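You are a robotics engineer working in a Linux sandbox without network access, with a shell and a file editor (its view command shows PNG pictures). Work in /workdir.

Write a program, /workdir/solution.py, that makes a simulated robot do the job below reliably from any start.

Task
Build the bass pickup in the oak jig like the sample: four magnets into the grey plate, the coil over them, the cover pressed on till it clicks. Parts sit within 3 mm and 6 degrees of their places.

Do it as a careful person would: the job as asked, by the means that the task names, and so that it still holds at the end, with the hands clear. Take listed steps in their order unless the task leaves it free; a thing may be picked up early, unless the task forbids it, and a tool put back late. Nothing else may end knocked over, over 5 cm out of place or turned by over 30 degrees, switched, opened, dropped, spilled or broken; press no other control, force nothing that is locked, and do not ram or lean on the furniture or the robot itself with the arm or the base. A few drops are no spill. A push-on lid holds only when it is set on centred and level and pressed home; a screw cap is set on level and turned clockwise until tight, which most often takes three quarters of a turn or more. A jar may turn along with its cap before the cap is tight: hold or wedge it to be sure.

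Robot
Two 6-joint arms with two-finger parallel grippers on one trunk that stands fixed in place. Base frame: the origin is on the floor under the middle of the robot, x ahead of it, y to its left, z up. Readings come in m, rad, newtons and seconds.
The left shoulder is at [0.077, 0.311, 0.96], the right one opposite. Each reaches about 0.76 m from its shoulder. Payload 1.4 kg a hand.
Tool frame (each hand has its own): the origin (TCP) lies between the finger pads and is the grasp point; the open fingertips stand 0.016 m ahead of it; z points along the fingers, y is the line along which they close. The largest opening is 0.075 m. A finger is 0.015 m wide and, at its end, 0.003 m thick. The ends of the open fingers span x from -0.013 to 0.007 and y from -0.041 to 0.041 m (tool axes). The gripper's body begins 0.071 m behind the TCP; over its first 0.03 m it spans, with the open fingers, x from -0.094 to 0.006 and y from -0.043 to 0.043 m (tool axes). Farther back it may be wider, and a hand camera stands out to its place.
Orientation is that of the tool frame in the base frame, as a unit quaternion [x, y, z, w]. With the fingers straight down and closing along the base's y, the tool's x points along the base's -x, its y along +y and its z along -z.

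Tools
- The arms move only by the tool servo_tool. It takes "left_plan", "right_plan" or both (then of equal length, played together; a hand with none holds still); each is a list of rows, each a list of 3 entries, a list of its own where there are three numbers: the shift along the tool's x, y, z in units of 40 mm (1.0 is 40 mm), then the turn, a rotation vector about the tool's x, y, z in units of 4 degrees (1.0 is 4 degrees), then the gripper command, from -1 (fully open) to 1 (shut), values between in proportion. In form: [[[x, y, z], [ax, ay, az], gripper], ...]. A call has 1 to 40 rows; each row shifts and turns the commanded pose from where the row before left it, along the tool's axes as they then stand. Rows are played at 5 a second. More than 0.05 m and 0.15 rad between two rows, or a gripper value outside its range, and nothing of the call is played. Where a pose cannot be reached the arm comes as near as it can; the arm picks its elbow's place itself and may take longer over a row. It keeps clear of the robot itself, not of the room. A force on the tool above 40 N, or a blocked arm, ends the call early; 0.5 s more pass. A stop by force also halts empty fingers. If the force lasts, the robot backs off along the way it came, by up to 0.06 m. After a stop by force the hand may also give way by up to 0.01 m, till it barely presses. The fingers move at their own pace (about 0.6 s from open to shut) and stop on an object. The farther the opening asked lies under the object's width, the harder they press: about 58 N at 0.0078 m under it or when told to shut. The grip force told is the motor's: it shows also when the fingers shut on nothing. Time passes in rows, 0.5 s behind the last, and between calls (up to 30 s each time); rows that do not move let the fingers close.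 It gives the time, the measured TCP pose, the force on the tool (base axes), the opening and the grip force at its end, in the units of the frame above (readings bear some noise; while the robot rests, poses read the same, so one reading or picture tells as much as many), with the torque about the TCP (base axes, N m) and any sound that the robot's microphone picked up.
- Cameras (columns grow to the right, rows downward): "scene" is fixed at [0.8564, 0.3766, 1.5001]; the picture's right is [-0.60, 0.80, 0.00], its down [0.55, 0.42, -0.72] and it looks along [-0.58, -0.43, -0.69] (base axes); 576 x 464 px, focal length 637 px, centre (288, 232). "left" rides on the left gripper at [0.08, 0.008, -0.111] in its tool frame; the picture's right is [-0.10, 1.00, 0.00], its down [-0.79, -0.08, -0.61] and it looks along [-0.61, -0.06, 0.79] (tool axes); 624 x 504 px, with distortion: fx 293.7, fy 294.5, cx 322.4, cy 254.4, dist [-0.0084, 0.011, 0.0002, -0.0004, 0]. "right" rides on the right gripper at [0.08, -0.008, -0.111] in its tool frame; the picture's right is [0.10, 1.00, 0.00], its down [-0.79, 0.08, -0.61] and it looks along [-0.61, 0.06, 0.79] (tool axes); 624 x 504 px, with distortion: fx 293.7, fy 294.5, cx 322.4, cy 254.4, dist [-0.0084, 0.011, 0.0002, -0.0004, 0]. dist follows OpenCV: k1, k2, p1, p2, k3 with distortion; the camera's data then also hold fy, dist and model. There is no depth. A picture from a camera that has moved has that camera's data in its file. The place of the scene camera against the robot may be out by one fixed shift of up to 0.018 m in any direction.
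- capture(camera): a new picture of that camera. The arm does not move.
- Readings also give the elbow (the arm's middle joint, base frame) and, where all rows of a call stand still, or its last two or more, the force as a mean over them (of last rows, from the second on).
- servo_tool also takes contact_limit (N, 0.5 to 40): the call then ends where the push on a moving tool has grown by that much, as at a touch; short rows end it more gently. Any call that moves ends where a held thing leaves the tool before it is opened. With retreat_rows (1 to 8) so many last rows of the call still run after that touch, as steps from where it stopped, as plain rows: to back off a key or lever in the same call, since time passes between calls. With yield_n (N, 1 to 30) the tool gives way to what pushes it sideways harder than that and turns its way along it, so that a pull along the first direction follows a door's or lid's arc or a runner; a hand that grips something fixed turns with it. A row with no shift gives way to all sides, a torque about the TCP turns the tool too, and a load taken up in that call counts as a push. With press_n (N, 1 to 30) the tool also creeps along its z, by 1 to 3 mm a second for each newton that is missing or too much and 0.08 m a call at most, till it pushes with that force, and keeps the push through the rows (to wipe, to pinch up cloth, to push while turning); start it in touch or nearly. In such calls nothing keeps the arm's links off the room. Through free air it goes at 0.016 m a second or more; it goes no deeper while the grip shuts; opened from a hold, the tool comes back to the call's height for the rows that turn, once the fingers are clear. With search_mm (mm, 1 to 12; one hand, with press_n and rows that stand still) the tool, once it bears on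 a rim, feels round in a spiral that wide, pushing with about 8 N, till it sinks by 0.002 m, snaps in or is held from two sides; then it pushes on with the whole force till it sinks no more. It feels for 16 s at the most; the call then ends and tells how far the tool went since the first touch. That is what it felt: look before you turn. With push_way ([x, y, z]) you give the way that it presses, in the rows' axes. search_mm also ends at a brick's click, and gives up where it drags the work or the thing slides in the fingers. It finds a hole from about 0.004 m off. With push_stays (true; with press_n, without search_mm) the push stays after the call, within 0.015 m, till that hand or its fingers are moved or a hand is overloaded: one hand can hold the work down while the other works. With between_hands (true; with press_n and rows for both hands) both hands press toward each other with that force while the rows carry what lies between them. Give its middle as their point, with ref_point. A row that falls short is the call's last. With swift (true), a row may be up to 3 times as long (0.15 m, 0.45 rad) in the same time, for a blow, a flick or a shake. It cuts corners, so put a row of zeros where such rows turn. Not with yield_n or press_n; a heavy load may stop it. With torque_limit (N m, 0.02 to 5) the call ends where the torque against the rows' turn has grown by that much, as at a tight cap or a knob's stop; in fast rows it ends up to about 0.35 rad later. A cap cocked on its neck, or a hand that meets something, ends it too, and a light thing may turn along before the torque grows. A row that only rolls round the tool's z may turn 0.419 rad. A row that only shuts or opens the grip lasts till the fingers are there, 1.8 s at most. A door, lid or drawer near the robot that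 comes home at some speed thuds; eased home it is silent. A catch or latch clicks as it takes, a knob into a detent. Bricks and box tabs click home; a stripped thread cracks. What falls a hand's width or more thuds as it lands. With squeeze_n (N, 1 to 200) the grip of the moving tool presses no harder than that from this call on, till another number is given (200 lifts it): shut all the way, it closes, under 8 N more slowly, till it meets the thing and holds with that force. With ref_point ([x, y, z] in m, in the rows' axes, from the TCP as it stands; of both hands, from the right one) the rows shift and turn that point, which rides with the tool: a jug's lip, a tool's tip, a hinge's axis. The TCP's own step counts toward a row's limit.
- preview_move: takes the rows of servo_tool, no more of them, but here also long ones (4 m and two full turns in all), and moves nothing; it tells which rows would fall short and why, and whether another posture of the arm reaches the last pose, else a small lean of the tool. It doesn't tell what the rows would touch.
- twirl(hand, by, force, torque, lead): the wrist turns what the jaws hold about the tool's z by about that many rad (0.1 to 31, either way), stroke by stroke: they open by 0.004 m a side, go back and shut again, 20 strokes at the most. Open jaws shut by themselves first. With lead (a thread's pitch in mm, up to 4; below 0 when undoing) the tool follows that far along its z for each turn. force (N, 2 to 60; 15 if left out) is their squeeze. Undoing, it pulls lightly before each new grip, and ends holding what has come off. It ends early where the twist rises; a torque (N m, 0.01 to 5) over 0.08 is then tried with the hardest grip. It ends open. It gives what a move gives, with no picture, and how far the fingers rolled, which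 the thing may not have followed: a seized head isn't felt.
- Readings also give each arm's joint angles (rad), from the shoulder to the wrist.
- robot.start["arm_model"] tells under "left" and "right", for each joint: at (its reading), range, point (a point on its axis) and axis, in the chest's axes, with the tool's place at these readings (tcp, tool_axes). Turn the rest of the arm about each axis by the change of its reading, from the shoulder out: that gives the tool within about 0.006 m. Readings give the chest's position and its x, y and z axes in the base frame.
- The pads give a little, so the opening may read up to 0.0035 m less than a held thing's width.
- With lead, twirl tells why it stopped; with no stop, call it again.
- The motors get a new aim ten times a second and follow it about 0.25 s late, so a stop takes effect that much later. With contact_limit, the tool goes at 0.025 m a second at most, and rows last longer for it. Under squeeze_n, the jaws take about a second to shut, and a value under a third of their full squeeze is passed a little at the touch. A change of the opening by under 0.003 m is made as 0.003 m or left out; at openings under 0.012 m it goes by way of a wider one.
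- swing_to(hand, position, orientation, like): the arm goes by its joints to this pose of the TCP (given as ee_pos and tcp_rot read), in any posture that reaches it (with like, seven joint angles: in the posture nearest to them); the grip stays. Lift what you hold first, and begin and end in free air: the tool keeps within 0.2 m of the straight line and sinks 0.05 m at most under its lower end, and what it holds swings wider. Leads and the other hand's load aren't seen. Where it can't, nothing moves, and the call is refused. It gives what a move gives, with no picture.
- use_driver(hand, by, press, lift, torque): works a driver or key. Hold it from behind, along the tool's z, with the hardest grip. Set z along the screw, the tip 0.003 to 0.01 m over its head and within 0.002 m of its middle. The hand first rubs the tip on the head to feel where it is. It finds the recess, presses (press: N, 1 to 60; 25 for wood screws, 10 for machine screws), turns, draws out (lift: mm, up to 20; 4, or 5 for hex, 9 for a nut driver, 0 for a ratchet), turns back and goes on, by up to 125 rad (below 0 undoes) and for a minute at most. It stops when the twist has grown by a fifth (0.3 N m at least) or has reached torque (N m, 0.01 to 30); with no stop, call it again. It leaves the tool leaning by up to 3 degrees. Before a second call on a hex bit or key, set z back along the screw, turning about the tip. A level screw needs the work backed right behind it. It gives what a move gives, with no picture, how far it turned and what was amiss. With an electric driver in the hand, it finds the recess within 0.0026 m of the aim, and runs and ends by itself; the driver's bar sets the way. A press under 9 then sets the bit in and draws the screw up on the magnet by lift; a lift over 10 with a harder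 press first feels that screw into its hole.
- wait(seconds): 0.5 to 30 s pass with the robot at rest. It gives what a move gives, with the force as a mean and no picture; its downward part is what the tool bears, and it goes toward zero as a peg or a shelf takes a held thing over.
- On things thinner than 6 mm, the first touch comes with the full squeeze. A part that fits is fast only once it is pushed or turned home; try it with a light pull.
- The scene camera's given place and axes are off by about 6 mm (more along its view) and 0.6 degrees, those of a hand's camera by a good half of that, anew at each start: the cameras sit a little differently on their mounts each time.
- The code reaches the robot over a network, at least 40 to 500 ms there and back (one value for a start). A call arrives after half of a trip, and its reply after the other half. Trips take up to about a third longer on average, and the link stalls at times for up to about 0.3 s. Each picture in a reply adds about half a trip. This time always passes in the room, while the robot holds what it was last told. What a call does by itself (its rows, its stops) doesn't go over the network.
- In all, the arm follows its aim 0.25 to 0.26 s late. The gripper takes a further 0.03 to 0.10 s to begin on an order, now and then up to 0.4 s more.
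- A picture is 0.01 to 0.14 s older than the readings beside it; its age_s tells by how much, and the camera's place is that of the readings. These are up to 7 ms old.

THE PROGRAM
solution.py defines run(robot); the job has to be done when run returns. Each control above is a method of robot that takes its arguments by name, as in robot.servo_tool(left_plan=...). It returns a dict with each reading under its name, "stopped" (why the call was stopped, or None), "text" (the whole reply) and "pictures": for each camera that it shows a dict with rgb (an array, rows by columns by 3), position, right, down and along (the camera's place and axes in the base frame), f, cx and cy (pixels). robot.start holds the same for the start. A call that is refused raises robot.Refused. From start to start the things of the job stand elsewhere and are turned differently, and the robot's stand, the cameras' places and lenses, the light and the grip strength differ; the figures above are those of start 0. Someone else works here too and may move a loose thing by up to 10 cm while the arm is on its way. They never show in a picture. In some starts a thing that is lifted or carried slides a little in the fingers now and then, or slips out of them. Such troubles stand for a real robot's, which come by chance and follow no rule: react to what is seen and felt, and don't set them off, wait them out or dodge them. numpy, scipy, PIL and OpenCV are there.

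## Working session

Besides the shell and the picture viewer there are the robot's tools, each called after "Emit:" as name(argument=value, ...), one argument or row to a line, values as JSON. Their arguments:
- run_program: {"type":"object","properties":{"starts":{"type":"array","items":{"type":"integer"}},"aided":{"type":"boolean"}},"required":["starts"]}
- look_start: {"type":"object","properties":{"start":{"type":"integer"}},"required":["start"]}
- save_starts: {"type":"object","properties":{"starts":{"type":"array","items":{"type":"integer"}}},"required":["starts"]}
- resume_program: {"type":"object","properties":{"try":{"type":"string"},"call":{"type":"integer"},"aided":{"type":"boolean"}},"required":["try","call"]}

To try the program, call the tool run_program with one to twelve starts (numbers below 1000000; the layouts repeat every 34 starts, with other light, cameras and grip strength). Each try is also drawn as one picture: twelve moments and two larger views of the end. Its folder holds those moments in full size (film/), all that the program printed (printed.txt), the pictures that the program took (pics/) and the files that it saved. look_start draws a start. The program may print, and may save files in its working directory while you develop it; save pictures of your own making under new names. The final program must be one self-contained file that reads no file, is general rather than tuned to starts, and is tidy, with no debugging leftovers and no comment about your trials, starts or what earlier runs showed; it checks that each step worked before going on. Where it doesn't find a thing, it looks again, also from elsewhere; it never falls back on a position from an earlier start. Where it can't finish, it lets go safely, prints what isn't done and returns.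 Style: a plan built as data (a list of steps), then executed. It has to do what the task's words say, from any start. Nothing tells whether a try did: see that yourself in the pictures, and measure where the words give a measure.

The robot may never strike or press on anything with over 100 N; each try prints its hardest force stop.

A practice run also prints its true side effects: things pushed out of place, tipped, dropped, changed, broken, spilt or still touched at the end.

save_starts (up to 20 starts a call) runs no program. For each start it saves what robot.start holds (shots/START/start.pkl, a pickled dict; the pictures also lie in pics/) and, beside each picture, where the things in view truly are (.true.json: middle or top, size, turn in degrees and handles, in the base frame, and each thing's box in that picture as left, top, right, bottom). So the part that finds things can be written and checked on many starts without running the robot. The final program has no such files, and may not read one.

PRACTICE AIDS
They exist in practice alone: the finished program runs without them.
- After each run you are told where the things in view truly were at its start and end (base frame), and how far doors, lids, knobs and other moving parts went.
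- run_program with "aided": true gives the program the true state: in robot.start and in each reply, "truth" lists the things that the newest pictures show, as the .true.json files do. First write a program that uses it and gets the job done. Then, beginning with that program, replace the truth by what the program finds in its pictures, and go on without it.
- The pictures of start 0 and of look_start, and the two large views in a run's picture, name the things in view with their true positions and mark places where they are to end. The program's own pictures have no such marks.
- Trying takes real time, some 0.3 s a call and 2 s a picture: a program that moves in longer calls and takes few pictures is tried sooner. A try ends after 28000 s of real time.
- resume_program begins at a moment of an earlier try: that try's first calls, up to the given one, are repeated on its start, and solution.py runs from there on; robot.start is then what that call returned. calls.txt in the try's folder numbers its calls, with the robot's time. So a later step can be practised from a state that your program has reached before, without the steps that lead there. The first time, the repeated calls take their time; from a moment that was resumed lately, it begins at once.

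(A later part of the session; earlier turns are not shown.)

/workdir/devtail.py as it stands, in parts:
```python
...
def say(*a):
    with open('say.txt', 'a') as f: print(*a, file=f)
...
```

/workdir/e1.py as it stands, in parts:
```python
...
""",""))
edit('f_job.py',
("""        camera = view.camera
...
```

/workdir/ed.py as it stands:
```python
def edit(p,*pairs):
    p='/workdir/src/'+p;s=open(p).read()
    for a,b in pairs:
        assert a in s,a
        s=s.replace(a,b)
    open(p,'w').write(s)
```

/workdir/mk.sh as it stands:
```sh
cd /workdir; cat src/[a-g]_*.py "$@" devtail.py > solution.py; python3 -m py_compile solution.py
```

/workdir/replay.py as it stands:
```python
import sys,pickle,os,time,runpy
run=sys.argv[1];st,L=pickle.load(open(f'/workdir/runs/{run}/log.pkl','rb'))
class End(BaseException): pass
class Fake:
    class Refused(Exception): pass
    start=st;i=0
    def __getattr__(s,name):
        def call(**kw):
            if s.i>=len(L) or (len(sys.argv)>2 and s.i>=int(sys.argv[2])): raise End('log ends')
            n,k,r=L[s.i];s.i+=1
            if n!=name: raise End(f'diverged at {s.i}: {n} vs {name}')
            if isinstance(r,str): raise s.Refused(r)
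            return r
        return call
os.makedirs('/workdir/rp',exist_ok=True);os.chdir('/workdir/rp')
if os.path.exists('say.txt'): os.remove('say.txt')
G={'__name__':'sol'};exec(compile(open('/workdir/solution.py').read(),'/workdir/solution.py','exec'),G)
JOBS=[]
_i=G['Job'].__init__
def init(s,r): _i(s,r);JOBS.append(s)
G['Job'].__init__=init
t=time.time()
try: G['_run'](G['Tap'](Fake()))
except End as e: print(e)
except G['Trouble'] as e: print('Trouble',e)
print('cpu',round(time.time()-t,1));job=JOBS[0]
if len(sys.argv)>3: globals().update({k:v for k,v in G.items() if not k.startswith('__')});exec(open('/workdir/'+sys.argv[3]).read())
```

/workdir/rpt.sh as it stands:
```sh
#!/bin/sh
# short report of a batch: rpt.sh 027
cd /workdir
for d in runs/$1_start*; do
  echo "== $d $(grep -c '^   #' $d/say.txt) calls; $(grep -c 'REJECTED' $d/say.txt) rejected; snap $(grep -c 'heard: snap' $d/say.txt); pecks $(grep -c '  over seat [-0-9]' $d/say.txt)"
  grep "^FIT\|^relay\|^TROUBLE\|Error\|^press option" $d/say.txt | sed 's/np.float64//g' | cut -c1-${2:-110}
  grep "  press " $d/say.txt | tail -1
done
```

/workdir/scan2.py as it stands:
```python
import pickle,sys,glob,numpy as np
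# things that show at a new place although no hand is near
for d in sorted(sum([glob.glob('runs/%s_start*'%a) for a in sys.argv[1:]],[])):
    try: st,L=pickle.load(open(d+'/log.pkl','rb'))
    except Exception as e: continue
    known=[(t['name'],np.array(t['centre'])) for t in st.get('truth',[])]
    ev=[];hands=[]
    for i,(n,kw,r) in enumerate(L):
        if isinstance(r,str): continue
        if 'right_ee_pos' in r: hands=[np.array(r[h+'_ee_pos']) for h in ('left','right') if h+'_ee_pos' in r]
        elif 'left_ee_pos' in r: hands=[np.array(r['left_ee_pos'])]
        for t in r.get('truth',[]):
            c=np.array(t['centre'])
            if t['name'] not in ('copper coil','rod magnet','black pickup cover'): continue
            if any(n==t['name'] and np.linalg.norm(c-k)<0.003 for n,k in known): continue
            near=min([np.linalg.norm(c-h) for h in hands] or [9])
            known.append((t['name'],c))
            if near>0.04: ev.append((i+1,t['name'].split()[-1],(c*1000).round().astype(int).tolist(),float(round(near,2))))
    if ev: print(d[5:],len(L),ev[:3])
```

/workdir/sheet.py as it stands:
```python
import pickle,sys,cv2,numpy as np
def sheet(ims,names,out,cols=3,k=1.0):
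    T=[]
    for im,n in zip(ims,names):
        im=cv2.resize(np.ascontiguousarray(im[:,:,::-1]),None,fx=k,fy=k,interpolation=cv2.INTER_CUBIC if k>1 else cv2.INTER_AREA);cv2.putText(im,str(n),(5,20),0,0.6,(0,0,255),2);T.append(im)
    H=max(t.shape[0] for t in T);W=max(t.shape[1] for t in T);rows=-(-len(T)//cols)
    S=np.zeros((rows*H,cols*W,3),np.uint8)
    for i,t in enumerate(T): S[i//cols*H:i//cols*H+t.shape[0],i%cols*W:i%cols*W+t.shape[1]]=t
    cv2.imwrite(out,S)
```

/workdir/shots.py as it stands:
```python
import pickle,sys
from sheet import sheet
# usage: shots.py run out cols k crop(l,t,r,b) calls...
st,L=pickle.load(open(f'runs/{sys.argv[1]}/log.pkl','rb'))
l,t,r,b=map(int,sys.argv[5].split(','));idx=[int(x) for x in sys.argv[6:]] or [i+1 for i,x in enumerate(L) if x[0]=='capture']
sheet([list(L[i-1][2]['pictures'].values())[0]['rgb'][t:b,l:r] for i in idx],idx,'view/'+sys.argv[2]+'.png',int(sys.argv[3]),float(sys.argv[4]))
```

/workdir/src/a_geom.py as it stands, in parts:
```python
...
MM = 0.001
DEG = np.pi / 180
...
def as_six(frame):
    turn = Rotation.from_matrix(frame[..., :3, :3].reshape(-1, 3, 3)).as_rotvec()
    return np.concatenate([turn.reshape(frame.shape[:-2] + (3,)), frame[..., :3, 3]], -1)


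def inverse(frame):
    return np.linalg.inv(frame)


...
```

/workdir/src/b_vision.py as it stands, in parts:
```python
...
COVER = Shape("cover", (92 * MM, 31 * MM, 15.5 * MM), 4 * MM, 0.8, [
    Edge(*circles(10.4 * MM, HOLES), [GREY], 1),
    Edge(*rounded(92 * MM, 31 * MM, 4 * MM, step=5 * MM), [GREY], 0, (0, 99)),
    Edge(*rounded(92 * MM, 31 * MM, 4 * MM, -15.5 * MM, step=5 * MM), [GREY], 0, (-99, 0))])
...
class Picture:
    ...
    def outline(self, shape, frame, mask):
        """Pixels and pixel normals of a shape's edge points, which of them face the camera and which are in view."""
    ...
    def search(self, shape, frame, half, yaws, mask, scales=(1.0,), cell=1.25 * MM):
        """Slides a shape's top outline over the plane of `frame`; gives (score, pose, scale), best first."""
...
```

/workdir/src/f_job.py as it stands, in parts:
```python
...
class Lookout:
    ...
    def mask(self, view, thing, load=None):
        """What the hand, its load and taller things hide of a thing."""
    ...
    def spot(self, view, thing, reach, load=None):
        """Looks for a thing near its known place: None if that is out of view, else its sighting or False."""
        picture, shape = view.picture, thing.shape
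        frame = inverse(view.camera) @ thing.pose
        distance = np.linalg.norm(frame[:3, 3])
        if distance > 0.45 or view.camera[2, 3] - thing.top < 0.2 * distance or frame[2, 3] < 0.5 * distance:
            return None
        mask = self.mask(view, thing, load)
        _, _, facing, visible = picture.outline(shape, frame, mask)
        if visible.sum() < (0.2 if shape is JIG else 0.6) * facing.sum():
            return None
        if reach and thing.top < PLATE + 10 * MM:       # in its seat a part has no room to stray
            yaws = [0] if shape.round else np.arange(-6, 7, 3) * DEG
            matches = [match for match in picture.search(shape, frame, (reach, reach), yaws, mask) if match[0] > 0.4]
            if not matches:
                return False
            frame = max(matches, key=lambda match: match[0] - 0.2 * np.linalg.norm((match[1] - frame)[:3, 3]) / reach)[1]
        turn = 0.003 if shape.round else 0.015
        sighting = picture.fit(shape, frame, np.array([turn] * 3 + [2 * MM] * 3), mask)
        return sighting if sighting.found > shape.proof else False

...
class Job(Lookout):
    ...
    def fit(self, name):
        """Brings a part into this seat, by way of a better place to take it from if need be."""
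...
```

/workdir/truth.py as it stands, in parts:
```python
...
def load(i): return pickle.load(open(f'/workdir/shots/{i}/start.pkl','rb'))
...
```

```bash
cd /workdir && cat > t16.py <<'EOF'
import pickle,glob,re,numpy as np,sys
for d in sorted(sum([glob.glob('runs/%s_start*'%a) for a in sys.argv[1:]],[])):
    T=open(d+'/say.txt').read()
    pl=re.search(r'plate \[(\S+), (\S+), ',T);pl=np.array(pl.groups(),float)
    for n in ('coil','cover'):
        m=list(re.finditer(r'FIT %s.*lean (\S+) yaws \S+ (\S+)'%n,T))
        if not m: continue
        m=m[-1];seg=T[m.end():].split('\nSTEP')[0];yaw=np.radians(float(m.group(2)));ax=np.array([np.cos(yaw),np.sin(yaw)])
        ps=[np.array(x,float) for x in re.findall(n+r' \[(\S+), (\S+), (\d+)\]',seg)]
        ps=[p for p in ps if np.linalg.norm(p[:2]-pl)<12 and p[2]<850]
        aims=re.findall(r'aim \[ *(\S+) +(\S+)',seg);fit=re.findall(r'fitted %s \S+ \[ *(\S+)'%n,seg)
        print(d[5:],n,'lean',m.group(1),'along',[int(round((p[:2]-pl)@ax)) for p in ps],'last aim %.1f'%(np.array(aims[-1],float)@ax),'est %.1f'%(float(fit[0])*np.sign(ax[1])) if fit else '')
EOF
python3 t16.py 028 029 030 | sort -k2,2 -k4,4n; sed -n 526,539p runs/030_start201/say.txt | cut -c1-120
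```

```text
029_start156 coil lean -40 along [0, 0, 1, 1, 1, 1] last aim 0.3 est 1.1
029_start166 coil lean -40 along [0, 1, 1, 2, 2, 1] last aim -0.3 est 1.4
029_start136 coil lean -35 along [0, 1, 0, 0, 1, 1] last aim -0.5 est 0.7
029_start159 coil lean -35 along [-2, 0, 1, 1, 2, 2] last aim 0.4 est 1.1
030_start201 coil lean 0 along [0, 0, 0] last aim -0.3 est 0.3
029_start141 coil lean 5 along [1, -1, -1, -2, -2] last aim -0.1 est -1.6
030_start202 coil lean 10 along [2, 1, 0, -1, -1] last aim 0.0 est -0.9
029_start146 coil lean 30 along [2, 0, 0, 1, 1, 1] last aim -0.8 est 0.9
030_start139 coil lean 30 along [0, 1, 1, 1, 0] last aim 0.9 est 0.3
028_start154 coil lean 35 along [-1, -1, -1, -2, -2] last aim 0.7 est -1.2
029_start157 coil lean 35 along [0, -2, -2, -3, -2, -2] last aim -0.0 est -1.4
030_start157 coil lean 35 along [0, -1, -2, -3, -3, -2] last aim -0.6 est -1.4
029_start146 cover lean -40 along [2, 1, 0, 0, 0] last aim -0.7 est 0.5
030_start139 cover lean -40 along [0, 0, 1] last aim -0.6 est 0.5
029_start141 cover lean -20 along [0, 0, 1, 0, 1, 1, 1] last aim 0.2 est 0.6
030_start201 cover lean -10 along [0, 0, 0] last aim -0.6 est 0.2
030_start202 cover lean -10 along [0, 0, 1, 1, 1] last aim -0.2 est 0.4
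029_start136 cover lean 20 along [-1, 0, 2, 0, 0] last aim 1.6 est 0.3
029_start159 cover lean 20 along [-1, -1, -2, -4, -2, -1, -2, -2, -1, 0, -1, -1, 0] last aim -0.4 est -0.2
028_start154 cover lean 30 along [-3, 0, -1, -1, 0] last aim 0.9 est -0.5
029_start156 cover lean 35 along [-1, -1, -1, -1, 0] last aim -0.8 est -0.2
029_start166 cover lean 35 along [-2, -1, -1, -2, -1, 0] last aim -0.3 est -0.3
030_start157 cover lean 35 along [1, -1, 0, 1, 1] last aim 0.7 est 0.6
FIT cover cover right cost -0.08 -0.09 -0.05 lean 0 yaws 0 88 tilt 0 0 0.045 0.045
   #200 t=346.9 servo r 8  [0.337, -0.0087, 0.9039] F [5.4, 1.9, -0.1] op 0.0194 0.0 
   #201 capture right
       jig seen 0.24 found 0.96 ok dc -10.9 [-3.3  7.3 -3.4  0.1 -0.6  1. ] [ 88.7 439.4 -55.5]
       cover seen 1.00 found 0.90 ok dc 0.8 [ 1.7 -1.6 -0.3 -0.  -0.2 -0.3] [  0.3 331.4  30.3]
       magnet seen 1.00 found 0.88 ok dc 2.9 [-0.  -0.1  0.   0.2 -0.2  0. ] [ 89.2 440.3 -26.6]
       magnet seen 1.00 found 0.79 ok dc 2.6 [-0.  -0.1  0.  -0.2 -0.2  0.1] [ 89.2 439.9 -45.5]
   #202 t=351.1 servo r 16  [0.3224, 0.0379, 0.8533] F [-4.3, -6.1, -0.1] op 0.0446 0.0 
   #203 capture right
   #204 t=352.4 servo r 2  [0.3247, 0.0352, 0.8575] F [-4.3, -6.2, -3.3] op 0.0446 0.0 
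   #205 t=354.5 servo r 7  [0.3237, 0.0385, 0.8396] F [1.1, -1.1, 2.5] op 0.0446 0.1 
   #206 capture right
  aim [-1.33  1.42  0.47] 1.42 [ 3.6  12.74  7.45 -9.64 -4.39  3.67]
TROUBLE the cover is no longer where it was
```

```bash
cd /workdir && python3 shots.py 030_start201 a 3 0.9 120,40,520,380 201 203 206; cat > t17.py <<'EOF'
arm=job.arms[0]
import pickle
thing=[t for t in job.loose if t.shape is COVER][0]
for i in (203,206):
    pass
view=LAST[-1]
for view in LAST[-2:]:
    p=view.picture;frame=inverse(view.camera)@thing.pose;mask=job.mask(view,thing)
    _,_,facing,vis=p.outline(COVER,frame,mask);print(vis.sum()/facing.sum())
    ms=p.search(COVER,frame,(0.014,0.014),np.arange(-6,7,3)*DEG,mask);print([(round(float(m[0]),2),as_six(inverse(frame)@m[1])*1000) for m in ms[:2]])
    s=p.fit(COVER,frame,np.array([0.015]*3+[2*MM]*3),mask);print(s.found,as_six(inverse(frame)@s.pose)*1000)
EOF
sed -i 's/^t=time.time()$/LAST=[];_ob=G["Lookout"].observe\ndef ob(s,*a,**k):\n    v=_ob(s,*a,**k);LAST.append(v);del LAST[:-6];return v\nG["Lookout"].observe=ob\nt=time.time()/' replay.py; python3 replay.py 030_start201 206 t17.py
```

```text
the cover is no longer where it was
log ends
cpu 41.7
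1.0
[(0.69, array([ 0.  , -0.  ,  0.  ,  1.25,  0.  , -0.  ]))]
0.7166666666666667 [-0.28 -3.31 -3.41  0.18  0.37  1.02]
1.0
[(0.66, array([-0.,  0.,  0.,  0., -0.,  0.])), (0.27, array([ -0. ,   0. ,   0. , -10. ,  12.5,   0. ]))]
0.7083333333333334 [ 3.06  0.06  2.21 -0.93  1.12  0.09]
```

View /workdir/view/a.png

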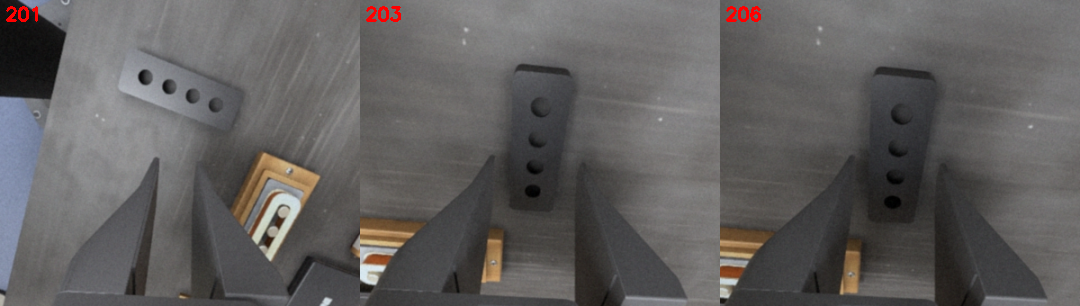

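```bash
cd /workdir && python3 - <<'EOF'
from ed import edit
edit('f_job.py',("return sighting if sighting.found > shape.proof else False","return sighting if sighting.found > min(shape.proof, 0.62 if thing in self.things else 1) else False"))
EOF
sh mk.sh; cp solution.py old/sol_031.py; df -h /workdir | tail -1; du -sh runs
```

```text
/dev/vda        252G  5.8G   76G   8% /
4.1G	runs
```

Emit:
run_program(
  starts=[206,208,210,211,212,213,215,216,217,218,219,220],
  aided=true,
)

```text
start 206: the program ran to its end; ended at 653 s after 292 calls; force stops 0; side effects: none; picture: runs/031_start206/film.png
truly, at the start (base frame, m): copper coil middle [0.556, 0.178, 0.806], turned 14.0 degrees; rod magnet middle [0.484, 0.166, 0.81], turned -90.0 degrees; rod magnet middle [0.422, 0.052, 0.81], turned 74.0 degrees; rod magnet middle [0.396, -0.105, 0.81], turned 89.0 degrees; rod magnet middle [0.419, -0.047, 0.81], turned -42.0 degrees; black pickup cover middle [0.413, 0.147, 0.808], turned 40.0 degrees; mounted sample pickup middle [0.53, -0.15, 0.814], turned -90.0 degrees
truly, at the end (base frame, m): copper coil middle [0.535, 0.001, 0.827], turned -90.0 degrees; rod magnet middle [0.536, -0.028, 0.826], turned -58.0 degrees; rod magnet middle [0.536, 0.029, 0.826], turned 45.0 degrees; rod magnet middle [0.535, -0.009, 0.826], turned 166.0 degrees; rod magnet middle [0.536, 0.01, 0.826], turned 38.0 degrees; black pickup cover middle [0.535, 0.0, 0.829], turned 90.0 degrees
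truly, parts that move: ink pad lid turns from 0 (shut) to 115 (open) degrees: -0 at the start, -0 to -0 on the way, -0 at the end; control plate volume knob turns from 0 (shut) to 300 (open) degrees: 0 at the start, 0 to 0 on the way, 0 at the end

start 208: the program ran to its end; ended at 611 s after 257 calls; force stops 0; side effects: none; picture: runs/031_start208/film.png
truly, at the start (base frame, m): copper coil middle [0.458, 0.086, 0.806], turned 154.0 degrees; rod magnet middle [0.313, 0.065, 0.81], turned -119.0 degrees; rod magnet middle [0.373, -0.177, 0.81], turned 71.0 degrees; rod magnet middle [0.496, -0.029, 0.81], turned -16.0 degrees; rod magnet middle [0.363, -0.123, 0.81], turned 26.0 degrees; black pickup cover middle [0.342, -0.019, 0.808], turned 86.0 degrees; mounted sample pickup middle [0.43, -0.2, 0.814], turned -90.0 degrees; grey bobbin plate middle [0.435, -0.05, 0.817], turned -90.0 degrees; ink pad lid middle [0.535, -0.115, 0.814], turned to -0.0 degrees (shut 0.0, open 115.0); black ink pad middle [0.537, -0.115, 0.806], turned -90.0 degrees; white index card middle [0.58, 0.31, 0.8], turned -90.0 degrees; mahogany offcut middle [0.63, -0.24, 0.822], turned -90.0 degrees; rubber stamp middle [0.55, -0.01, 0.839], turned -90.0 degrees; maple finish sample middle [0.62, 0.17, 0.806], turned -86.0 degrees
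truly, at the end (base frame, m): copper coil middle [0.436, -0.051, 0.827], turned 91.0 degrees; rod magnet middle [0.436, -0.059, 0.826], turned -158.0 degrees; rod magnet middle [0.436, -0.04, 0.826], turned -57.0 degrees; rod magnet middle [0.436, -0.079, 0.826], turned -5.0 degrees; rod magnet middle [0.435, -0.022, 0.826], turned -134.0 degrees; black pickup cover middle [0.435, -0.05, 0.829], turned 91.0 degrees; mounted sample pickup middle [0.43, -0.2, 0.814], turned -90.0 degrees
truly, parts that move: ink pad lid turns from 0 (shut) to 115 (open) degrees: -0 at the start, -0 to -0 on the way, -0 at the end; control plate volume knob turns from 0 (shut) to 300 (open) degrees: 0 at the start, 0 to 0 on the way, 0 at the end

start 210: the simulator could not run this start; take another

start 211: the program ran to its end; ended at 684 s after 288 calls; force stops 0; side effects: none; picture: runs/031_start211/film.png
truly, at the start (base frame, m): copper coil middle [0.383, -0.115, 0.806], turned -2.0 degrees; rod magnet middle [0.398, -0.072, 0.81], turned 60.0 degrees; rod magnet middle [0.478, -0.05, 0.81], turned 156.0 degrees; rod magnet middle [0.436, -0.072, 0.81], turned -112.0 degrees; rod magnet middle [0.365, 0.028, 0.81], turned 86.0 degrees; black pickup cover middle [0.498, 0.144, 0.808], turned 174.0 degrees; mounted sample pickup middle [0.53, -0.2, 0.814], turned -90.0 degrees; grey bobbin plate middle [0.535, -0.05, 0.817], turned -90.0 degrees; ink pad lid middle [0.635, -0.115, 0.814], turned to -0.0 degrees (shut 0.0, open 115.0); black ink pad middle [0.637, -0.115, 0.806], turned -90.0 degrees; rubber stamp middle [0.65, -0.01, 0.839], turned -90.0 degrees
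truly, at the end (base frame, m): copper coil middle [0.536, -0.049, 0.827], turned 90.0 degrees; rod magnet middle [0.536, -0.04, 0.826], turned -147.0 degrees; rod magnet middle [0.536, -0.021, 0.826], turned -169.0 degrees; rod magnet middle [0.536, -0.078, 0.826], turned 28.0 degrees; rod magnet middle [0.536, -0.059, 0.826], turned -141.0 degrees; black pickup cover middle [0.535, -0.05, 0.829], turned -90.0 degrees
truly, parts that move: ink pad lid turns from 0 (shut) to 115 (open) degrees: -0 at the start, -0 to -0 on the way, -0 at the end; control plate volume knob turns from 0 (shut) to 300 (open) degrees: 0 at the start, 0 to 0 on the way, 0 at the end; control plate tone knob turns from 0 (shut) to 300 (open) degrees: 0 at the start, 0 to 0 on the way, 0 at the end

start 212: the program ran to its end; ended at 618 s after 239 calls; force stops 0; side effects: none; picture: runs/031_start212/film.png
truly, at the start (base frame, m): copper coil middle [0.498, 0.141, 0.806], turned 48.0 degrees; rod magnet middle [0.524, 0.043, 0.81], turned -168.0 degrees; rod magnet middle [0.397, 0.037, 0.81], turned -35.0 degrees; rod magnet middle [0.509, 0.206, 0.81], turned 53.0 degrees; rod magnet middle [0.401, 0.108, 0.81], turned 170.0 degrees; black pickup cover middle [0.408, -0.064, 0.808], turned 63.0 degrees; mounted sample pickup middle [0.53, -0.2, 0.814], turned -90.0 degrees; grey bobbin plate middle [0.535, -0.05, 0.817], turned -90.0 degrees; mahogany offcut middle [0.73, -0.24, 0.822], turned -90.0 degrees; rubber stamp middle [0.65, -0.01, 0.839], turned -90.0 degrees
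truly, at the end (base frame, m): rod magnet middle [0.536, -0.059, 0.826], turned -157.0 degrees; rod magnet middle [0.535, -0.02, 0.826], turned -75.0 degrees; rod magnet middle [0.536, -0.078, 0.826], turned -28.0 degrees; rod magnet middle [0.536, -0.04, 0.826], turned 140.0 degrees; black pickup cover middle [0.535, -0.05, 0.829], turned 91.0 degrees
truly, parts that move: ink pad lid turns from 0 (shut) to 115 (open) degrees: -0 at the start, -0 to -0 on the way, -0 at the end; control plate volume knob turns from 0 (shut) to 300 (open) degrees: 0 at the start, 0 to 0 on the way, 0 at the end; control plate tone knob turns from 0 (shut) to 300 (open) degrees: 0 at the start, 0 to 0 on the way, 0 at the end

start 213: the simulator could not run this start; take another

start 215: the program ran to its end; ended at 702 s after 297 calls; force stops 0; side effects: none; picture: runs/031_start215/film.png
truly, at the start (base frame, m): copper coil middle [0.361, -0.045, 0.806], turned -68.0 degrees; rod magnet middle [0.466, 0.167, 0.81], turned 126.0 degrees; rod magnet middle [0.37, 0.103, 0.81], turned 46.0 degrees; rod magnet middle [0.321, 0.122, 0.81], turned 81.0 degrees; rod magnet middle [0.406, -0.213, 0.81], turned -103.0 degrees; black pickup cover middle [0.352, -0.225, 0.808], turned 95.0 degrees; grey bobbin plate middle [0.485, -0.1, 0.817], turned -90.0 degrees; mounted sample pickup middle [0.48, -0.25, 0.814], turned -90.0 degrees; ink pad lid middle [0.585, -0.165, 0.814], turned to -0.0 degrees (shut 0.0, open 115.0); black ink pad middle [0.587, -0.165, 0.806], turned -90.0 degrees; rubber stamp middle [0.6, -0.06, 0.839], turned -90.0 degrees
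truly, at the end (base frame, m): copper coil middle [0.486, -0.099, 0.827], turned -90.0 degrees; rod magnet middle [0.485, -0.128, 0.826], turned 165.0 degrees; rod magnet middle [0.485, -0.109, 0.826], turned 171.0 degrees; rod magnet middle [0.485, -0.091, 0.827], turned -160.0 degrees; rod magnet middle [0.485, -0.075, 0.826], turned -28.0 degrees; black pickup cover middle [0.485, -0.1, 0.829], turned 90.0 degrees; mounted sample pickup middle [0.48, -0.25, 0.814], turned -90.0 degrees
truly, parts that move: ink pad lid turns from 0 (shut) to 115 (open) degrees: -0 at the start, -0 to -0 on the way, -0 at the end; control plate volume knob turns from 0 (shut) to 300 (open) degrees: 0 at the start, 0 to 0 on the way, 0 at the end

start 216: the program ran to its end; ended at 621 s after 286 calls; force stops 0; side effects: none; picture: runs/031_start216/film.png
truly, at the start (base frame, m): copper coil middle [0.415, -0.199, 0.806], turned 61.0 degrees; rod magnet middle [0.472, 0.011, 0.81], turned -140.0 degrees; rod magnet middle [0.441, -0.102, 0.81], turned -175.0 degrees; rod magnet middle [0.462, -0.043, 0.81], turned -125.0 degrees; rod magnet middle [0.471, 0.063, 0.81], turned 156.0 degrees; black pickup cover middle [0.521, 0.112, 0.808], turned -170.0 degrees; mounted sample pickup middle [0.53, -0.2, 0.814], turned -90.0 degrees; grey bobbin plate middle [0.535, -0.05, 0.817], turned -90.0 degrees; ink pad lid middle [0.635, -0.115, 0.814], turned to -0.0 degrees (shut 0.0, open 115.0); black ink pad middle [0.637, -0.115, 0.806], turned -90.0 degrees; rubber stamp middle [0.65, -0.01, 0.839], turned -90.0 degrees
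truly, at the end (base frame, m): rod magnet middle [0.535, -0.059, 0.826], turned -19.0 degrees; rod magnet middle [0.535, -0.04, 0.826], turned -37.0 degrees; rod magnet middle [0.536, -0.021, 0.826], turned -85.0 degrees; rod magnet middle [0.535, -0.078, 0.826], turned -138.0 degrees; black pickup cover middle [0.535, -0.05, 0.829], turned -91.0 degrees
truly, parts that move: ink pad lid turns from 0 (shut) to 115 (open) degrees: -0 at the start, -0 to -0 on the way, -0 at the end; control plate volume knob turns from 0 (shut) to 300 (open) degrees: 0 at the start, 0 to 0 on the way, 0 at the end; control plate tone knob turns from 0 (shut) to 300 (open) degrees: 0 at the start, 0 to 0 on the way, 0 at the end

start 217: the program ran to its end; ended at 735 s after 304 calls; force stops 0; side effects: none; picture: runs/031_start217/film.png
truly, at the start (base frame, m): copper coil middle [0.394, -0.102, 0.806], turned -118.0 degrees; rod magnet middle [0.374, -0.023, 0.81], turned -64.0 degrees; rod magnet middle [0.44, 0.001, 0.81], turned 58.0 degrees; rod magnet middle [0.393, -0.19, 0.81], turned 10.0 degrees; rod magnet middle [0.495, -0.013, 0.81], turned -159.0 degrees; black pickup cover middle [0.384, 0.072, 0.808], turned 23.0 degrees; grey bobbin plate middle [0.485, -0.1, 0.817], turned -90.0 degrees; mounted sample pickup middle [0.48, -0.25, 0.814], turned -90.0 degrees; ink pad lid middle [0.585, -0.165, 0.814], turned to -0.0 degrees (shut 0.0, open 115.0); black ink pad middle [0.587, -0.165, 0.806], turned -90.0 degrees; rubber stamp middle [0.6, -0.06, 0.839], turned -90.0 degrees; white index card middle [0.63, 0.26, 0.8], turned -90.0 degrees
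truly, at the end (base frame, m): copper coil middle [0.485, -0.1, 0.827], turned -90.0 degrees; rod magnet middle [0.485, -0.09, 0.826], turned -95.0 degrees; rod magnet middle [0.485, -0.109, 0.826], turned -159.0 degrees; rod magnet middle [0.485, -0.071, 0.826], turned 50.0 degrees; rod magnet middle [0.486, -0.128, 0.826], turned -29.0 degrees; black pickup cover middle [0.485, -0.1, 0.829], turned 90.0 degrees; mounted sample pickup middle [0.48, -0.25, 0.814], turned -90.0 degrees
truly, parts that move: ink pad lid turns from 0 (shut) to 115 (open) degrees: -0 at the start, -0 to -0 on the way, -0 at the end
the coil is no longer where it was

start 218: the program did not end by itself; ended at 352 s after 154 calls; force stops 0; side effects: bp pole1 is still touched; picture: runs/031_start218/film.png
truly, at the start (base frame, m): copper coil middle [0.466, 0.069, 0.806], turned -87.0 degrees; rod magnet middle [0.359, -0.181, 0.81], turned 135.0 degrees; rod magnet middle [0.356, 0.041, 0.81], turned 11.0 degrees; rod magnet middle [0.336, -0.15, 0.81], turned -104.0 degrees; rod magnet middle [0.397, -0.051, 0.81], turned 72.0 degrees; black pickup cover middle [0.364, 0.158, 0.808], turned -44.0 degrees; grey bobbin plate middle [0.485, -0.1, 0.817], turned -90.0 degrees; mounted sample pickup middle [0.48, -0.25, 0.814], turned -90.0 degrees; ink pad lid middle [0.585, -0.165, 0.814], turned to -0.0 degrees (shut 0.0, open 115.0); black ink pad middle [0.587, -0.165, 0.806], turned -90.0 degrees; rubber stamp middle [0.6, -0.06, 0.839], turned -90.0 degrees; white index card middle [0.63, 0.26, 0.8], turned -90.0 degrees; maple finish sample middle [0.67, 0.12, 0.806], turned -86.0 degrees
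truly, at the end (base frame, m): copper coil middle [0.466, 0.069, 0.806], turned -87.0 degrees; rod magnet middle [0.486, -0.09, 0.826], turned -17.0 degrees; rod magnet middle [0.483, -0.129, 0.854], turned 148.0 degrees; rod magnet middle [0.485, -0.072, 0.826], turned -46.0 degrees; rod magnet middle [0.485, -0.109, 0.826], turned -140.0 degrees; black pickup cover middle [0.364, 0.158, 0.808], turned -44.0 degrees; grey bobbin plate middle [0.485, -0.1, 0.817], turned -90.0 degrees; ink pad lid middle [0.585, -0.165, 0.814], turned to -0.0 degrees (shut 0.0, open 115.0); black ink pad middle [0.587, -0.165, 0.806], turned -90.0 degrees; mounted sample pickup middle [0.48, -0.25, 0.814], turned -90.0 degrees; rubber stamp middle [0.6, -0.06, 0.839], turned -90.0 degrees; mahogany offcut middle [0.68, -0.29, 0.822], turned -90.0 degrees; sanding block middle [0.76, -0.16, 0.815], turned 0.0 degrees; open wax tin middle [0.76, -0.05, 0.81], turned -105.0 degrees; maple finish sample middle [0.67, 0.12, 0.806], turned -86.0 degrees; yellow foam wax applicator middle [0.9, -0.2, 0.814]
truly, parts that move: ink pad lid turns from 0 (shut) to 115 (open) degrees: -0 at the start, -0 to -0 on the way, -0 at the end; control plate volume knob turns from 0 (shut) to 300 (open) degrees: 0 at the start, 0 to 0 on the way, 0 at the end

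start 219: the program ran to its end; ended at 676 s after 284 calls; force stops 0; side effects: none; picture: runs/031_start219/film.png
truly, at the start (base frame, m): copper coil middle [0.498, 0.3, 0.806], turned 28.0 degrees; rod magnet middle [0.43, 0.196, 0.81], turned -28.0 degrees; rod magnet middle [0.439, -0.056, 0.81], turned -123.0 degrees; rod magnet middle [0.546, 0.17, 0.81], turned -124.0 degrees; rod magnet middle [0.49, 0.135, 0.81], turned 164.0 degrees; black pickup cover middle [0.464, 0.063, 0.808], turned -84.0 degrees; mounted sample pickup middle [0.53, -0.1, 0.814], turned -90.0 degrees; mahogany offcut middle [0.73, -0.14, 0.822], turned -90.0 degrees; ink pad lid middle [0.635, -0.015, 0.814], turned to -0.0 degrees (shut 0.0, open 115.0); black ink pad middle [0.637, -0.015, 0.806], turned -90.0 degrees; grey bobbin plate middle [0.535, 0.05, 0.817], turned -90.0 degrees
truly, at the end (base frame, m): copper coil middle [0.536, 0.048, 0.827], turned 91.0 degrees; rod magnet middle [0.535, 0.078, 0.826], turned -31.0 degrees; rod magnet middle [0.535, 0.059, 0.826], turned 154.0 degrees; rod magnet middle [0.535, 0.04, 0.826], turned 154.0 degrees; rod magnet middle [0.535, 0.021, 0.826], turned 110.0 degrees; black pickup cover middle [0.535, 0.05, 0.829], turned -89.0 degrees
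truly, parts that move: ink pad lid turns from 0 (shut) to 115 (open) degrees: -0 at the start, -0 to -0 on the way, -0 at the end; control plate volume knob turns from 0 (shut) to 300 (open) degrees: 0 at the start, 0 to 0 on the way, 0 at the end

start 220: the program did not end by itself; ended at 273 s after 144 calls; force stops 0; side effects: bp pole3 is still touched; picture: runs/031_start220/film.png
truly, at the start (base frame, m): copper coil middle [0.421, -0.126, 0.806], turned 94.0 degrees; rod magnet middle [0.372, -0.06, 0.81], turned 121.0 degrees; rod magnet middle [0.376, -0.132, 0.81], turned -92.0 degrees; rod magnet middle [0.396, 0.114, 0.81], turned 177.0 degrees; rod magnet middle [0.423, -0.222, 0.81], turned -59.0 degrees; black pickup cover middle [0.471, 0.08, 0.808], turned 27.0 degrees; mounted sample pickup middle [0.48, -0.25, 0.814], turned -90.0 degrees; grey bobbin plate middle [0.485, -0.1, 0.817], turned -90.0 degrees; ink pad lid middle [0.585, -0.165, 0.814], turned to -0.0 degrees (shut 0.0, open 115.0); black ink pad middle [0.587, -0.165, 0.806], turned -90.0 degrees; white index card middle [0.63, 0.26, 0.8], turned -90.0 degrees; rubber stamp middle [0.6, -0.06, 0.839], turned -90.0 degrees; mahogany offcut middle [0.68, -0.29, 0.822], turned -90.0 degrees
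truly, at the end (base frame, m): copper coil middle [0.421, -0.126, 0.806], turned 94.0 degrees; rod magnet middle [0.486, -0.072, 0.826], turned -51.0 degrees; rod magnet middle [0.486, -0.092, 0.826], turned 80.0 degrees; rod magnet middle [0.396, 0.114, 0.81], turned 177.0 degrees; rod magnet middle [0.486, -0.111, 0.837], turned 119.0 degrees; black pickup cover middle [0.471, 0.08, 0.808], turned 27.0 degrees; grey bobbin plate middle [0.485, -0.101, 0.817], turned -90.0 degrees; ink pad lid middle [0.585, -0.165, 0.814], turned to -0.0 degrees (shut 0.0, open 115.0); black ink pad middle [0.587, -0.165, 0.806], turned -90.0 degrees; rubber stamp middle [0.6, -0.06, 0.839], turned -90.0 degrees; mounted sample pickup middle [0.48, -0.25, 0.814], turned -90.0 degrees; mahogany offcut middle [0.68, -0.29, 0.822], turned -90.0 degrees; sanding block middle [0.76, -0.16, 0.815], turned 0.0 degrees; open wax tin middle [0.76, -0.05, 0.81], turned -105.0 degrees; maple finish sample middle [0.67, 0.12, 0.806], turned -86.0 degrees; yellow foam wax applicator middle [0.9, -0.2, 0.814]
truly, parts that move: ink pad lid turns from 0 (shut) to 115 (open) degrees: -0 at the start, -0 to -0 on the way, -0 at the end; control plate volume knob turns from 0 (shut) to 300 (open) degrees: 0 at the start, 0 to 0 on the way, 0 at the end
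```

```bash
cd /workdir; free -m | head -2; ls runs/031_start218 runs/031_start220 runs/031_start210 2>&1 | tr '\n' ' '; for s in 218 220; do echo; tail -c 400 runs/031_start$s/printed.txt; tail -3 runs/031_start$s/calls.txt | cut -c1-200; tail -4 runs/031_start$s/say.txt | cut -c1-150; done; ./rpt.sh 031 100 | grep "^==\|TROUBLE\|Error"
```

```text
               total        used        free      shared  buff/cache   available
Mem:            3984         364        2919          13         935        3620
runs/031_start210: pics printed.txt say.txt solution.py  runs/031_start218: calls.txt film film.png pics printed.txt say.txt solution.py  runs/031_start220: calls.txt film film.png pics printed.txt say.txt solution.py 
152 312.6 s servo_tool
153 321.2 s servo_tool
154 351.4 s capture
   #151 t=310.3 servo r 5  [0.3448, 0.0609, 0.8331] F [0.7, 0.3, 1.0] op 0.0078 55.2 
  seat [-4.92 -1.66 -3.71  0.17 -0.58  1.34]
   #152 t=312.6 servo r 7  [0.346, 0.0597, 0.8645] F [-0.1, -0.4, -3.1] op 0.0078 54.8 
   #153 t=321.2 servo r 38  [0.4864, -0.125, 0.874] F [-0.7, 0.2, 0.3] op 0.0078 55.1 

142 270.6 s servo_tool
143 272.6 s servo_tool
144 272.7 s capture
   #142 t=270.6 servo r 3  [0.4828, -0.1128, 0.8728] F [-0.1, 0.9, -2.9] op 0.0079 59.4 
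   #143 t=272.6 servo r 7  [0.4838, -0.11, 0.855] F [-0.1, -0.9, 1.6] op 0.0079 59.4 
   #144 capture right
     TRUE magnet [486, -111, 837] y119 t0
== runs/031_start206 292 calls; 0 rejected; snap 1; pecks 7
== runs/031_start208 257 calls; 0 rejected; snap 1; pecks 9
== runs/031_start210 139 calls; 0 rejected; snap 0; pecks 3
== runs/031_start211 288 calls; 0 rejected; snap 1; pecks 6
== runs/031_start212 239 calls; 0 rejected; snap 1; pecks 6
== runs/031_start213 144 calls; 2 rejected; snap 0; pecks 3
== runs/031_start215 297 calls; 0 rejected; snap 1; pecks 11
== runs/031_start216 286 calls; 0 rejected; snap 1; pecks 9
== runs/031_start217 304 calls; 0 rejected; snap 1; pecks 12
TROUBLE the coil is no longer where it was
== runs/031_start218 153 calls; 0 rejected; snap 0; pecks 3
== runs/031_start219 284 calls; 0 rejected; snap 1; pecks 10
== runs/031_start220 144 calls; 0 rejected; snap 0; pecks 3
```

```bash
cd /workdir && sed -n '/^STEP lay/,$p' runs/031_start215/say.txt | grep "TRUE\|over seat\|^FIT\|fitted [0-3]\|  press\|aim\|snap" | cut -c1-210 | tail -42
```

```text
     TRUE coil [485, -99, 843] y-90 t0
  aim [-0.53  0.26 -3.28] 0.5599999999999999 [  7.09  13.64   4.32 -10.74  -7.09   6.44]
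     TRUE coil [485, -99, 842] y-90 t0 magnet [486, -128, 827] y166 t2 magnet [486, -71, 827] y-63 t2
  aim [-1.08  0.27 -3.82] 1.1 [  6.59   9.92   5.09 -10.51  -7.07   6.45]
     TRUE coil [484, -98, 843] y-90 t0 magnet [486, -128, 826] y166 t0 magnet [486, -71, 826] y-63 t0
  aim [-1.24  0.71 -2.64] 1.27 [ 5.78  6.36  4.51 -9.59 -7.23  5.26]
     TRUE coil [484, -106, 839] y-90 t2 magnet [485, -110, 827] y171 t2 magnet [485, -132, 827] y168 t32 magnet [485, -75, 826] y-40 t53 magnet [485, -91, 827] y-158 t3
  over seat 12.34026646545568 [-1.52 -7.77 12.35]
  over seat finally -0.08882513907237256
     TRUE coil [486, -99, 827] y-90 t0 magnet [485, -110, 826] y171 t0 magnet [485, -128, 826] y165 t0 magnet [485, -75, 826] y-35 t45 magnet [485, -90, 826] y-159 t0
  fitted 3 True [28.58 -0.27 16.  ] 0.2
  fitted 2 True [ 9.65  0.33 16.  ] 0.2
  fitted 1 True [-9.67  0.4  16.  ] 0.1
  fitted 0 True [-28.33  -0.02  16.  ] 0.0
FIT cover cover right cost -0.11 -0.12 -0.05 lean 0 yaws 95 90 tilt 0 0 0.045 0.045
  aim [1.99 1.5  3.11] 1.99 [ 5.13  3.9   4.3  -9.41 -5.91  4.13]
  aim [ 1.29 -0.01  1.65] 1.2899999999999998 [ 5.05  9.14  6.86 -9.97 -4.21  2.49]
  aim [ 0.45 -0.14  0.5 ] 0.45 [  5.03   9.74   8.26 -11.06  -5.12   2.8 ]
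     TRUE cover [486, -101, 861] y90 t0
     TRUE cover [485, -102, 844] y90 t0
  aim [ 0.1  -1.7  -0.67] 1.71 [  4.78  10.1    8.35 -11.1   -6.01   3.39]
     TRUE cover [485, -102, 844] y89 t0
  aim [ 0.23 -1.41 -0.21] 1.41 [ 6.72 11.36  4.35 -9.57 -5.57  8.02]
     TRUE cover [486, -100, 847] y90 t0
  aim [0.59 0.51 3.14] 0.65 [ 7.18 11.5   3.33 -9.27 -7.73  7.32]
     TRUE cover [485, -100, 845] y89 t0
  aim [-0.17  0.25  0.64] 0.25 [  7.58  12.7    7.08 -12.6   -6.32   8.67]
     TRUE cover [485, -100, 833] y89 t0
  over seat 5.106258785173845 [0.17 0.16 5.11]
  over seat finally 1.8319691546064139
     TRUE cover [485, -100, 830] y89 t0 magnet [485, -109, 826] y171 t0 magnet [485, -75, 826] y-32 t50 magnet [485, -90, 827] y-159 t1
  fitted 3 True [28.74 -0.11 16.  ] 0.3
  fitted 2 True [ 9.69  0.23 16.  ] 0.3
  fitted 1 True [-9.58  0.29 16.  ] 0.1
  fitted 0 True [-28.07   0.14  16.  ] 0.1
  aim [0.9  0.43 0.81] 0.9 [  7.12  12.85   7.46 -13.07   6.81   8.01]
  press 10 [-3.71, -1.95, 8.17] [ 1.43 -1.24 -0.26]
  press 16 [-1.05, -0.62, 14.45] [ 1.39 -1.15 -2.47]
  press 20 [-5.5, -3.15, 17.91] [ 1.11 -1.17 -3.34]
  press 23 [-0.06, -0.52, 22.84] [ 0.89 -1.22 -4.16]
   #293 t=691.4 servo r 7  [0.4868, -0.0909, 0.8517] F [-1.9, -1.5, 24.5] op 0.0351 0.0  heard: snap
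  press 25 [-1.92, -1.2, 23.88] [ 1.78 -0.36 -5.46]
```

```bash
cd /workdir && dmesg 2>/dev/null | grep -i "killed process" | tail -4 | cut -c1-160; python3 scan2.py 031; sed -n '/^STEP lay/,/TROUBLE/p' runs/031_start217/say.txt | grep -v "servo\|swing\|magnet seen" | head -22 | cut -c1-130; cat > t18.py <<'EOF'
import glob,re,numpy as np,sys
R={}
for d in sorted(sum([glob.glob('runs/%s_start*'%a) for a in sys.argv[1:]],[])):
    for seg in open(d+'/say.txt').read().split('\nFIT ')[1:]:
        n=seg.split()[0];seg=seg.split('\nSTEP')[0]
        if '  seat' not in seg: continue
        post=seg.split('  seat',1)[1].split('over seat')[0]
        a=np.array(re.findall(r'aim \[ *(\S+) +(\S+) +(\S+) *\]',post),float)
        if len(a): R.setdefault(n,[]).append((a[0,2],a[-1,2],len(a),np.hypot(*a[0,:2]),np.hypot(*a[-1,:2])))
for n,v in R.items():
    v=np.array(v);print(n,len(v),'first z',np.percentile(v[:,0],[0,10,50,90,100]).round(1),'last z',np.percentile(v[:,1],[0,10,50,90,100]).round(1),'tries',np.bincount(v[:,2].astype(int)),'first xy',np.percentile(v[:,3],[50,90,100]).round(1),'last xy',np.percentile(v[:,4],[50,90,100]).round(1))
EOF
python3 t18.py 030 031
```

```text
031_start215 297 [(236, 'magnet', [485, -132, 827], 0.04)]
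031_start217 304 [(47, 'coil', [397, -47, 806], 0.2)]
STEP lay the coil over the magnets
direct [-0.07]
FIT coil coil right cost -0.07 -0.08 -0.05 lean 0 yaws 61 89 tilt 0 0 0.039 0.039
   #212 capture right
       jig seen 0.72 found 0.93 ok dc -17.9 [-12.9  -1.8   3.5  -0.3  -0.3  -1.7] [  89.2  481.3 -105.6]
   #214 capture right
       jig seen 0.37 found 0.99 ok dc -6.7 [ 6.9  2.7 -0.3  0.6 -0.4 -0.8] [  89.1  481.3 -105.6]
   #217 capture right
       jig seen 0.36 found 1.00 ok dc -4.3 [ 4.2  5.  -2.1 -1.3 -0.9 -0.6] [  89.1  481.2 -105.6]
  aim [-0.92  0.53  0.61] 0.92 [ 6.11 17.04  4.23 -5.96 -9.3   7.82]
TROUBLE the coil is no longer where it was
STEP lay the coil over the magnets
direct [0.08]
FIT coil coil right cost 0.08 -0.08 -0.09 lean -10 yaws 62 89 tilt 0 0 0.039 0.039
   #236 capture right
       jig seen 0.57 found 1.00 ok dc -20.9 [-12.5   9.4  -4.7  -1.2  -0.6  -0.2] [  89.1  480.7 -105.9]
       coil seen 1.00 found 0.99 ok dc 5.2 [ 0.9  3.5 -0.6  0.1 -0.5 -1.2] [ 62.1 392.6 -51.5]
   #238 capture right
       jig seen 0.52 found 1.00 ok dc -23.6 [-0.2 -3.3  3.1  0.9 -0.7  0.8] [  89.1  480.7 -105.9]
       coil seen 1.00 found 0.99 ok dc 2.1 [-0.4  1.5 -1.3  0.6  0.1 -0.3] [ 62.1 392.7 -51.6]
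   #241 capture right
       jig seen 0.45 found 1.00 ok dc -32.3 [ 0.7 -3.6  4.6 -0.8 -0.2  0.4] [  89.1  480.5 -106.1]
magnet 60 first z [-2.7 -1.   0.1  1.6  2.7] last z [-1.4 -1.1  0.1  0.9  1.9] tries [ 0 28 11 10 11] first xy [0.9 1.7 2.5] last xy [0.6 0.9 1.6]
coil 12 first z [-5.2 -4.8 -2.7 -0.5 -0.2] last z [-2.6 -1.8 -0.7  1.1  1.9] tries [0 1 4 3 4] first xy [1.5 2.2 2.4] last xy [0.6 0.9 1.4]
cover 12 first z [-2.8 -2.   0.5  1.7  2.5] last z [-11.1  -1.3   0.1   1.2   1.5] tries [0 4 2 2 4] first xy [1.  1.9 2.5] last xy [0.6 0.8 1. ]
```

```bash
cd /workdir && grep -n "TRUE.*coil\|^STEP\|^hints\|^FIT" runs/031_start217/say.txt | head -12 | cut -c1-110; python3 - <<'EOF'
import pickle,numpy as np
st,L=pickle.load(open('/workdir/runs/031_start217/log.pkl','rb'))
for i,(n,kw,r) in enumerate(L[:48]):
    if i<22: continue
    if n=='capture': print(i+1,'cap',[t['centre'] for t in r['truth'] if 'coil' in t['name']],end=' | ')
    else: h=kw.get('hand') or ('left' if 'left_plan' in kw else 'right');print(i+1,h[0],r['time'],np.round(r[h+'_ee_pos'],2),end=' ')
EOF
echo; grep -l "aim .*-11\.[01]" runs/03[01]*/say.txt; grep -h -B14 -A6 "aim .*-11\.[01][0-9]*\]" runs/03[01]*/say.txt | cut -c1-150
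```

```text
1:STEP find the jig and the parts
8:     TRUE coil [394, -102, 806] y-118 t0 cover [384, 72, 808] y23 t0 magnet [374, -23, 810] y-64 t0 magnet [
43:hints sample [(2.16, [88.0, 490.0, -255.0])]
50:hints coil [(4.07, [60.0, 390.0, -107.0])]
60:hints cover [(2.54, [20.0, 385.0, 71.0])]
66:hints magnet [(4.45, [-0.0, 492.0, -20.0])]
79:hints magnet [(4.38, [0.0, 388.0, -196.0])]
91:hints magnet [(3.62, [0.0, 370.0, -29.0])]
103:hints magnet [(3.72, [0.0, 436.0, -5.0])]
116:STEP set magnet 1 into the plate
118:FIT magnet 3 right cost -0.17 -0.12 -0.08 lean 10 yaws 90 129 tilt 0 0 0.0235 0.0235
121:     TRUE coil [397, -47, 806] y-117 t0
23 l 58.5 [ 0.47 -0.04  0.94] 24 cap [[0.394, -0.102, 0.806]] | 25 l 62.7 [ 0.44 -0.1   0.92] 26 cap [[0.394, -0.102, 0.806]] | 27 l 69.6 [0.22 0.47 1.  ] 28 l 70.6 [0.22 0.47 1.  ] 29 r 75.4 [ 0.48 -0.14  0.94] 30 cap [[0.394, -0.102, 0.806]] | 31 r 79.2 [ 0.48 -0.09  0.92] 32 cap [[0.394, -0.102, 0.806]] | 33 r 88.8 [ 0.47 -0.29  0.92] 34 cap [[0.394, -0.102, 0.806]] | 35 r 100.5 [ 0.39 -0.15  0.9 ] 36 cap [[0.394, -0.102, 0.806]] | 37 r 110.4 [0.4  0.04 0.91] 38 cap [[0.394, -0.102, 0.806]] | 39 r 115.0 [ 0.5  -0.05  0.88] 40 cap [[0.394, -0.102, 0.806]] | 41 r 119.2 [ 0.39 -0.23  0.88] 42 cap [[0.394, -0.102, 0.806]] | 43 r 123.0 [ 0.38 -0.06  0.88] 44 cap [[0.394, -0.102, 0.806]] | 45 r 126.4 [ 0.44 -0.03  0.88] 46 cap [[0.394, -0.102, 0.806]] | 47 r 133.8 [ 0.38 -0.23  0.88] 48 cap [[0.397, -0.047, 0.806]] | 
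runs/030_start139/say.txt
runs/030_start157/say.txt
runs/030_start201/say.txt
runs/030_start202/say.txt
runs/031_start206/say.txt
runs/031_start210/say.txt
runs/031_start211/say.txt
runs/031_start215/say.txt
runs/031_start216/say.txt
runs/031_start217/say.txt
runs/031_start218/say.txt
runs/031_start219/say.txt
runs/031_start220/say.txt
     TRUE cover [584, 51, 849] y90 t8
       jig seen 0.22 found 1.00 ok dc 3.1 [-10.6   4.6   1.6  -0.2   1.2  -0.2] [ 88.6 581.   36.3]
  aim [-0.    0.97  1.73] 0.9700000000000001 [ 7.57 14.4   4.66 -9.66  4.64  7.1 ]
   #267 t=568.3 servo r 3  [0.5781, 0.0569, 0.8968] F [1.3, 2.0, -0.2] op 0.0304 58.2 
   #268 t=570.7 servo r 7  [0.5759, 0.0601, 0.8672] F [2.6, -0.5, 1.4] op 0.0304 57.3 
   #269 capture right
     TRUE cover [584, 50, 847] y91 t8
       jig seen 0.21 found 1.00 ok dc -2.1 [-11.7  -0.8   1.6   0.    0.4   0.8] [ 88.6 581.2  36.5]
  aim [-0.53  0.72 -0.61] 0.7200000000000001 [ 6.58 15.95  4.72 -9.62  3.22  6.57]
   #270 t=573.2 servo r 3  [0.578, 0.0563, 0.8898] F [17.2, 7.3, -1.2] op 0.0304 58.6 
   #271 t=575.5 servo r 7  [0.5752, 0.0588, 0.8568] F [4.4, 1.7, 0.3] op 0.0304 57.8 
   #272 capture right
     TRUE coil [585, 48, 827] y-89 t0 cover [584, 49, 836] y90 t7 magnet [585, 59, 826] y-12 t0 magnet [585, 78, 826] y151 t0 magnet [586, 40, 826] y1
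       jig seen 0.22 found 1.00 ok dc -6.2 [-3.6 -0.2  0.9 -0.3 -0.5  0.3] [ 88.6 581.2  36.3]
  aim [ -0.72  -0.68 -11.07] 0.74 [  6.45  10.59  14.44 -17.18   5.36   6.91]
   #273 t=577.8 servo r 3  [0.5752, 0.0588, 0.8564] F [4.9, 2.3, 0.8] op 0.0304 58.1 
   #274 capture right
       jig seen 0.22 found 1.00 ok dc -2.4 [-2.3 -1.5  1.4 -0.2 -0.2 -0. ] [ 88.6 581.3  36.2]
  over seat 4.772342727902138 [-0.62 -0.6   6.92]
   #275 t=580.7 servo r 6  [0.5761, 0.0595, 0.8539] F [5.1, 2.0, 1.4] op 0.0304 58.3 
  over seat finally 2.535769749520989
```

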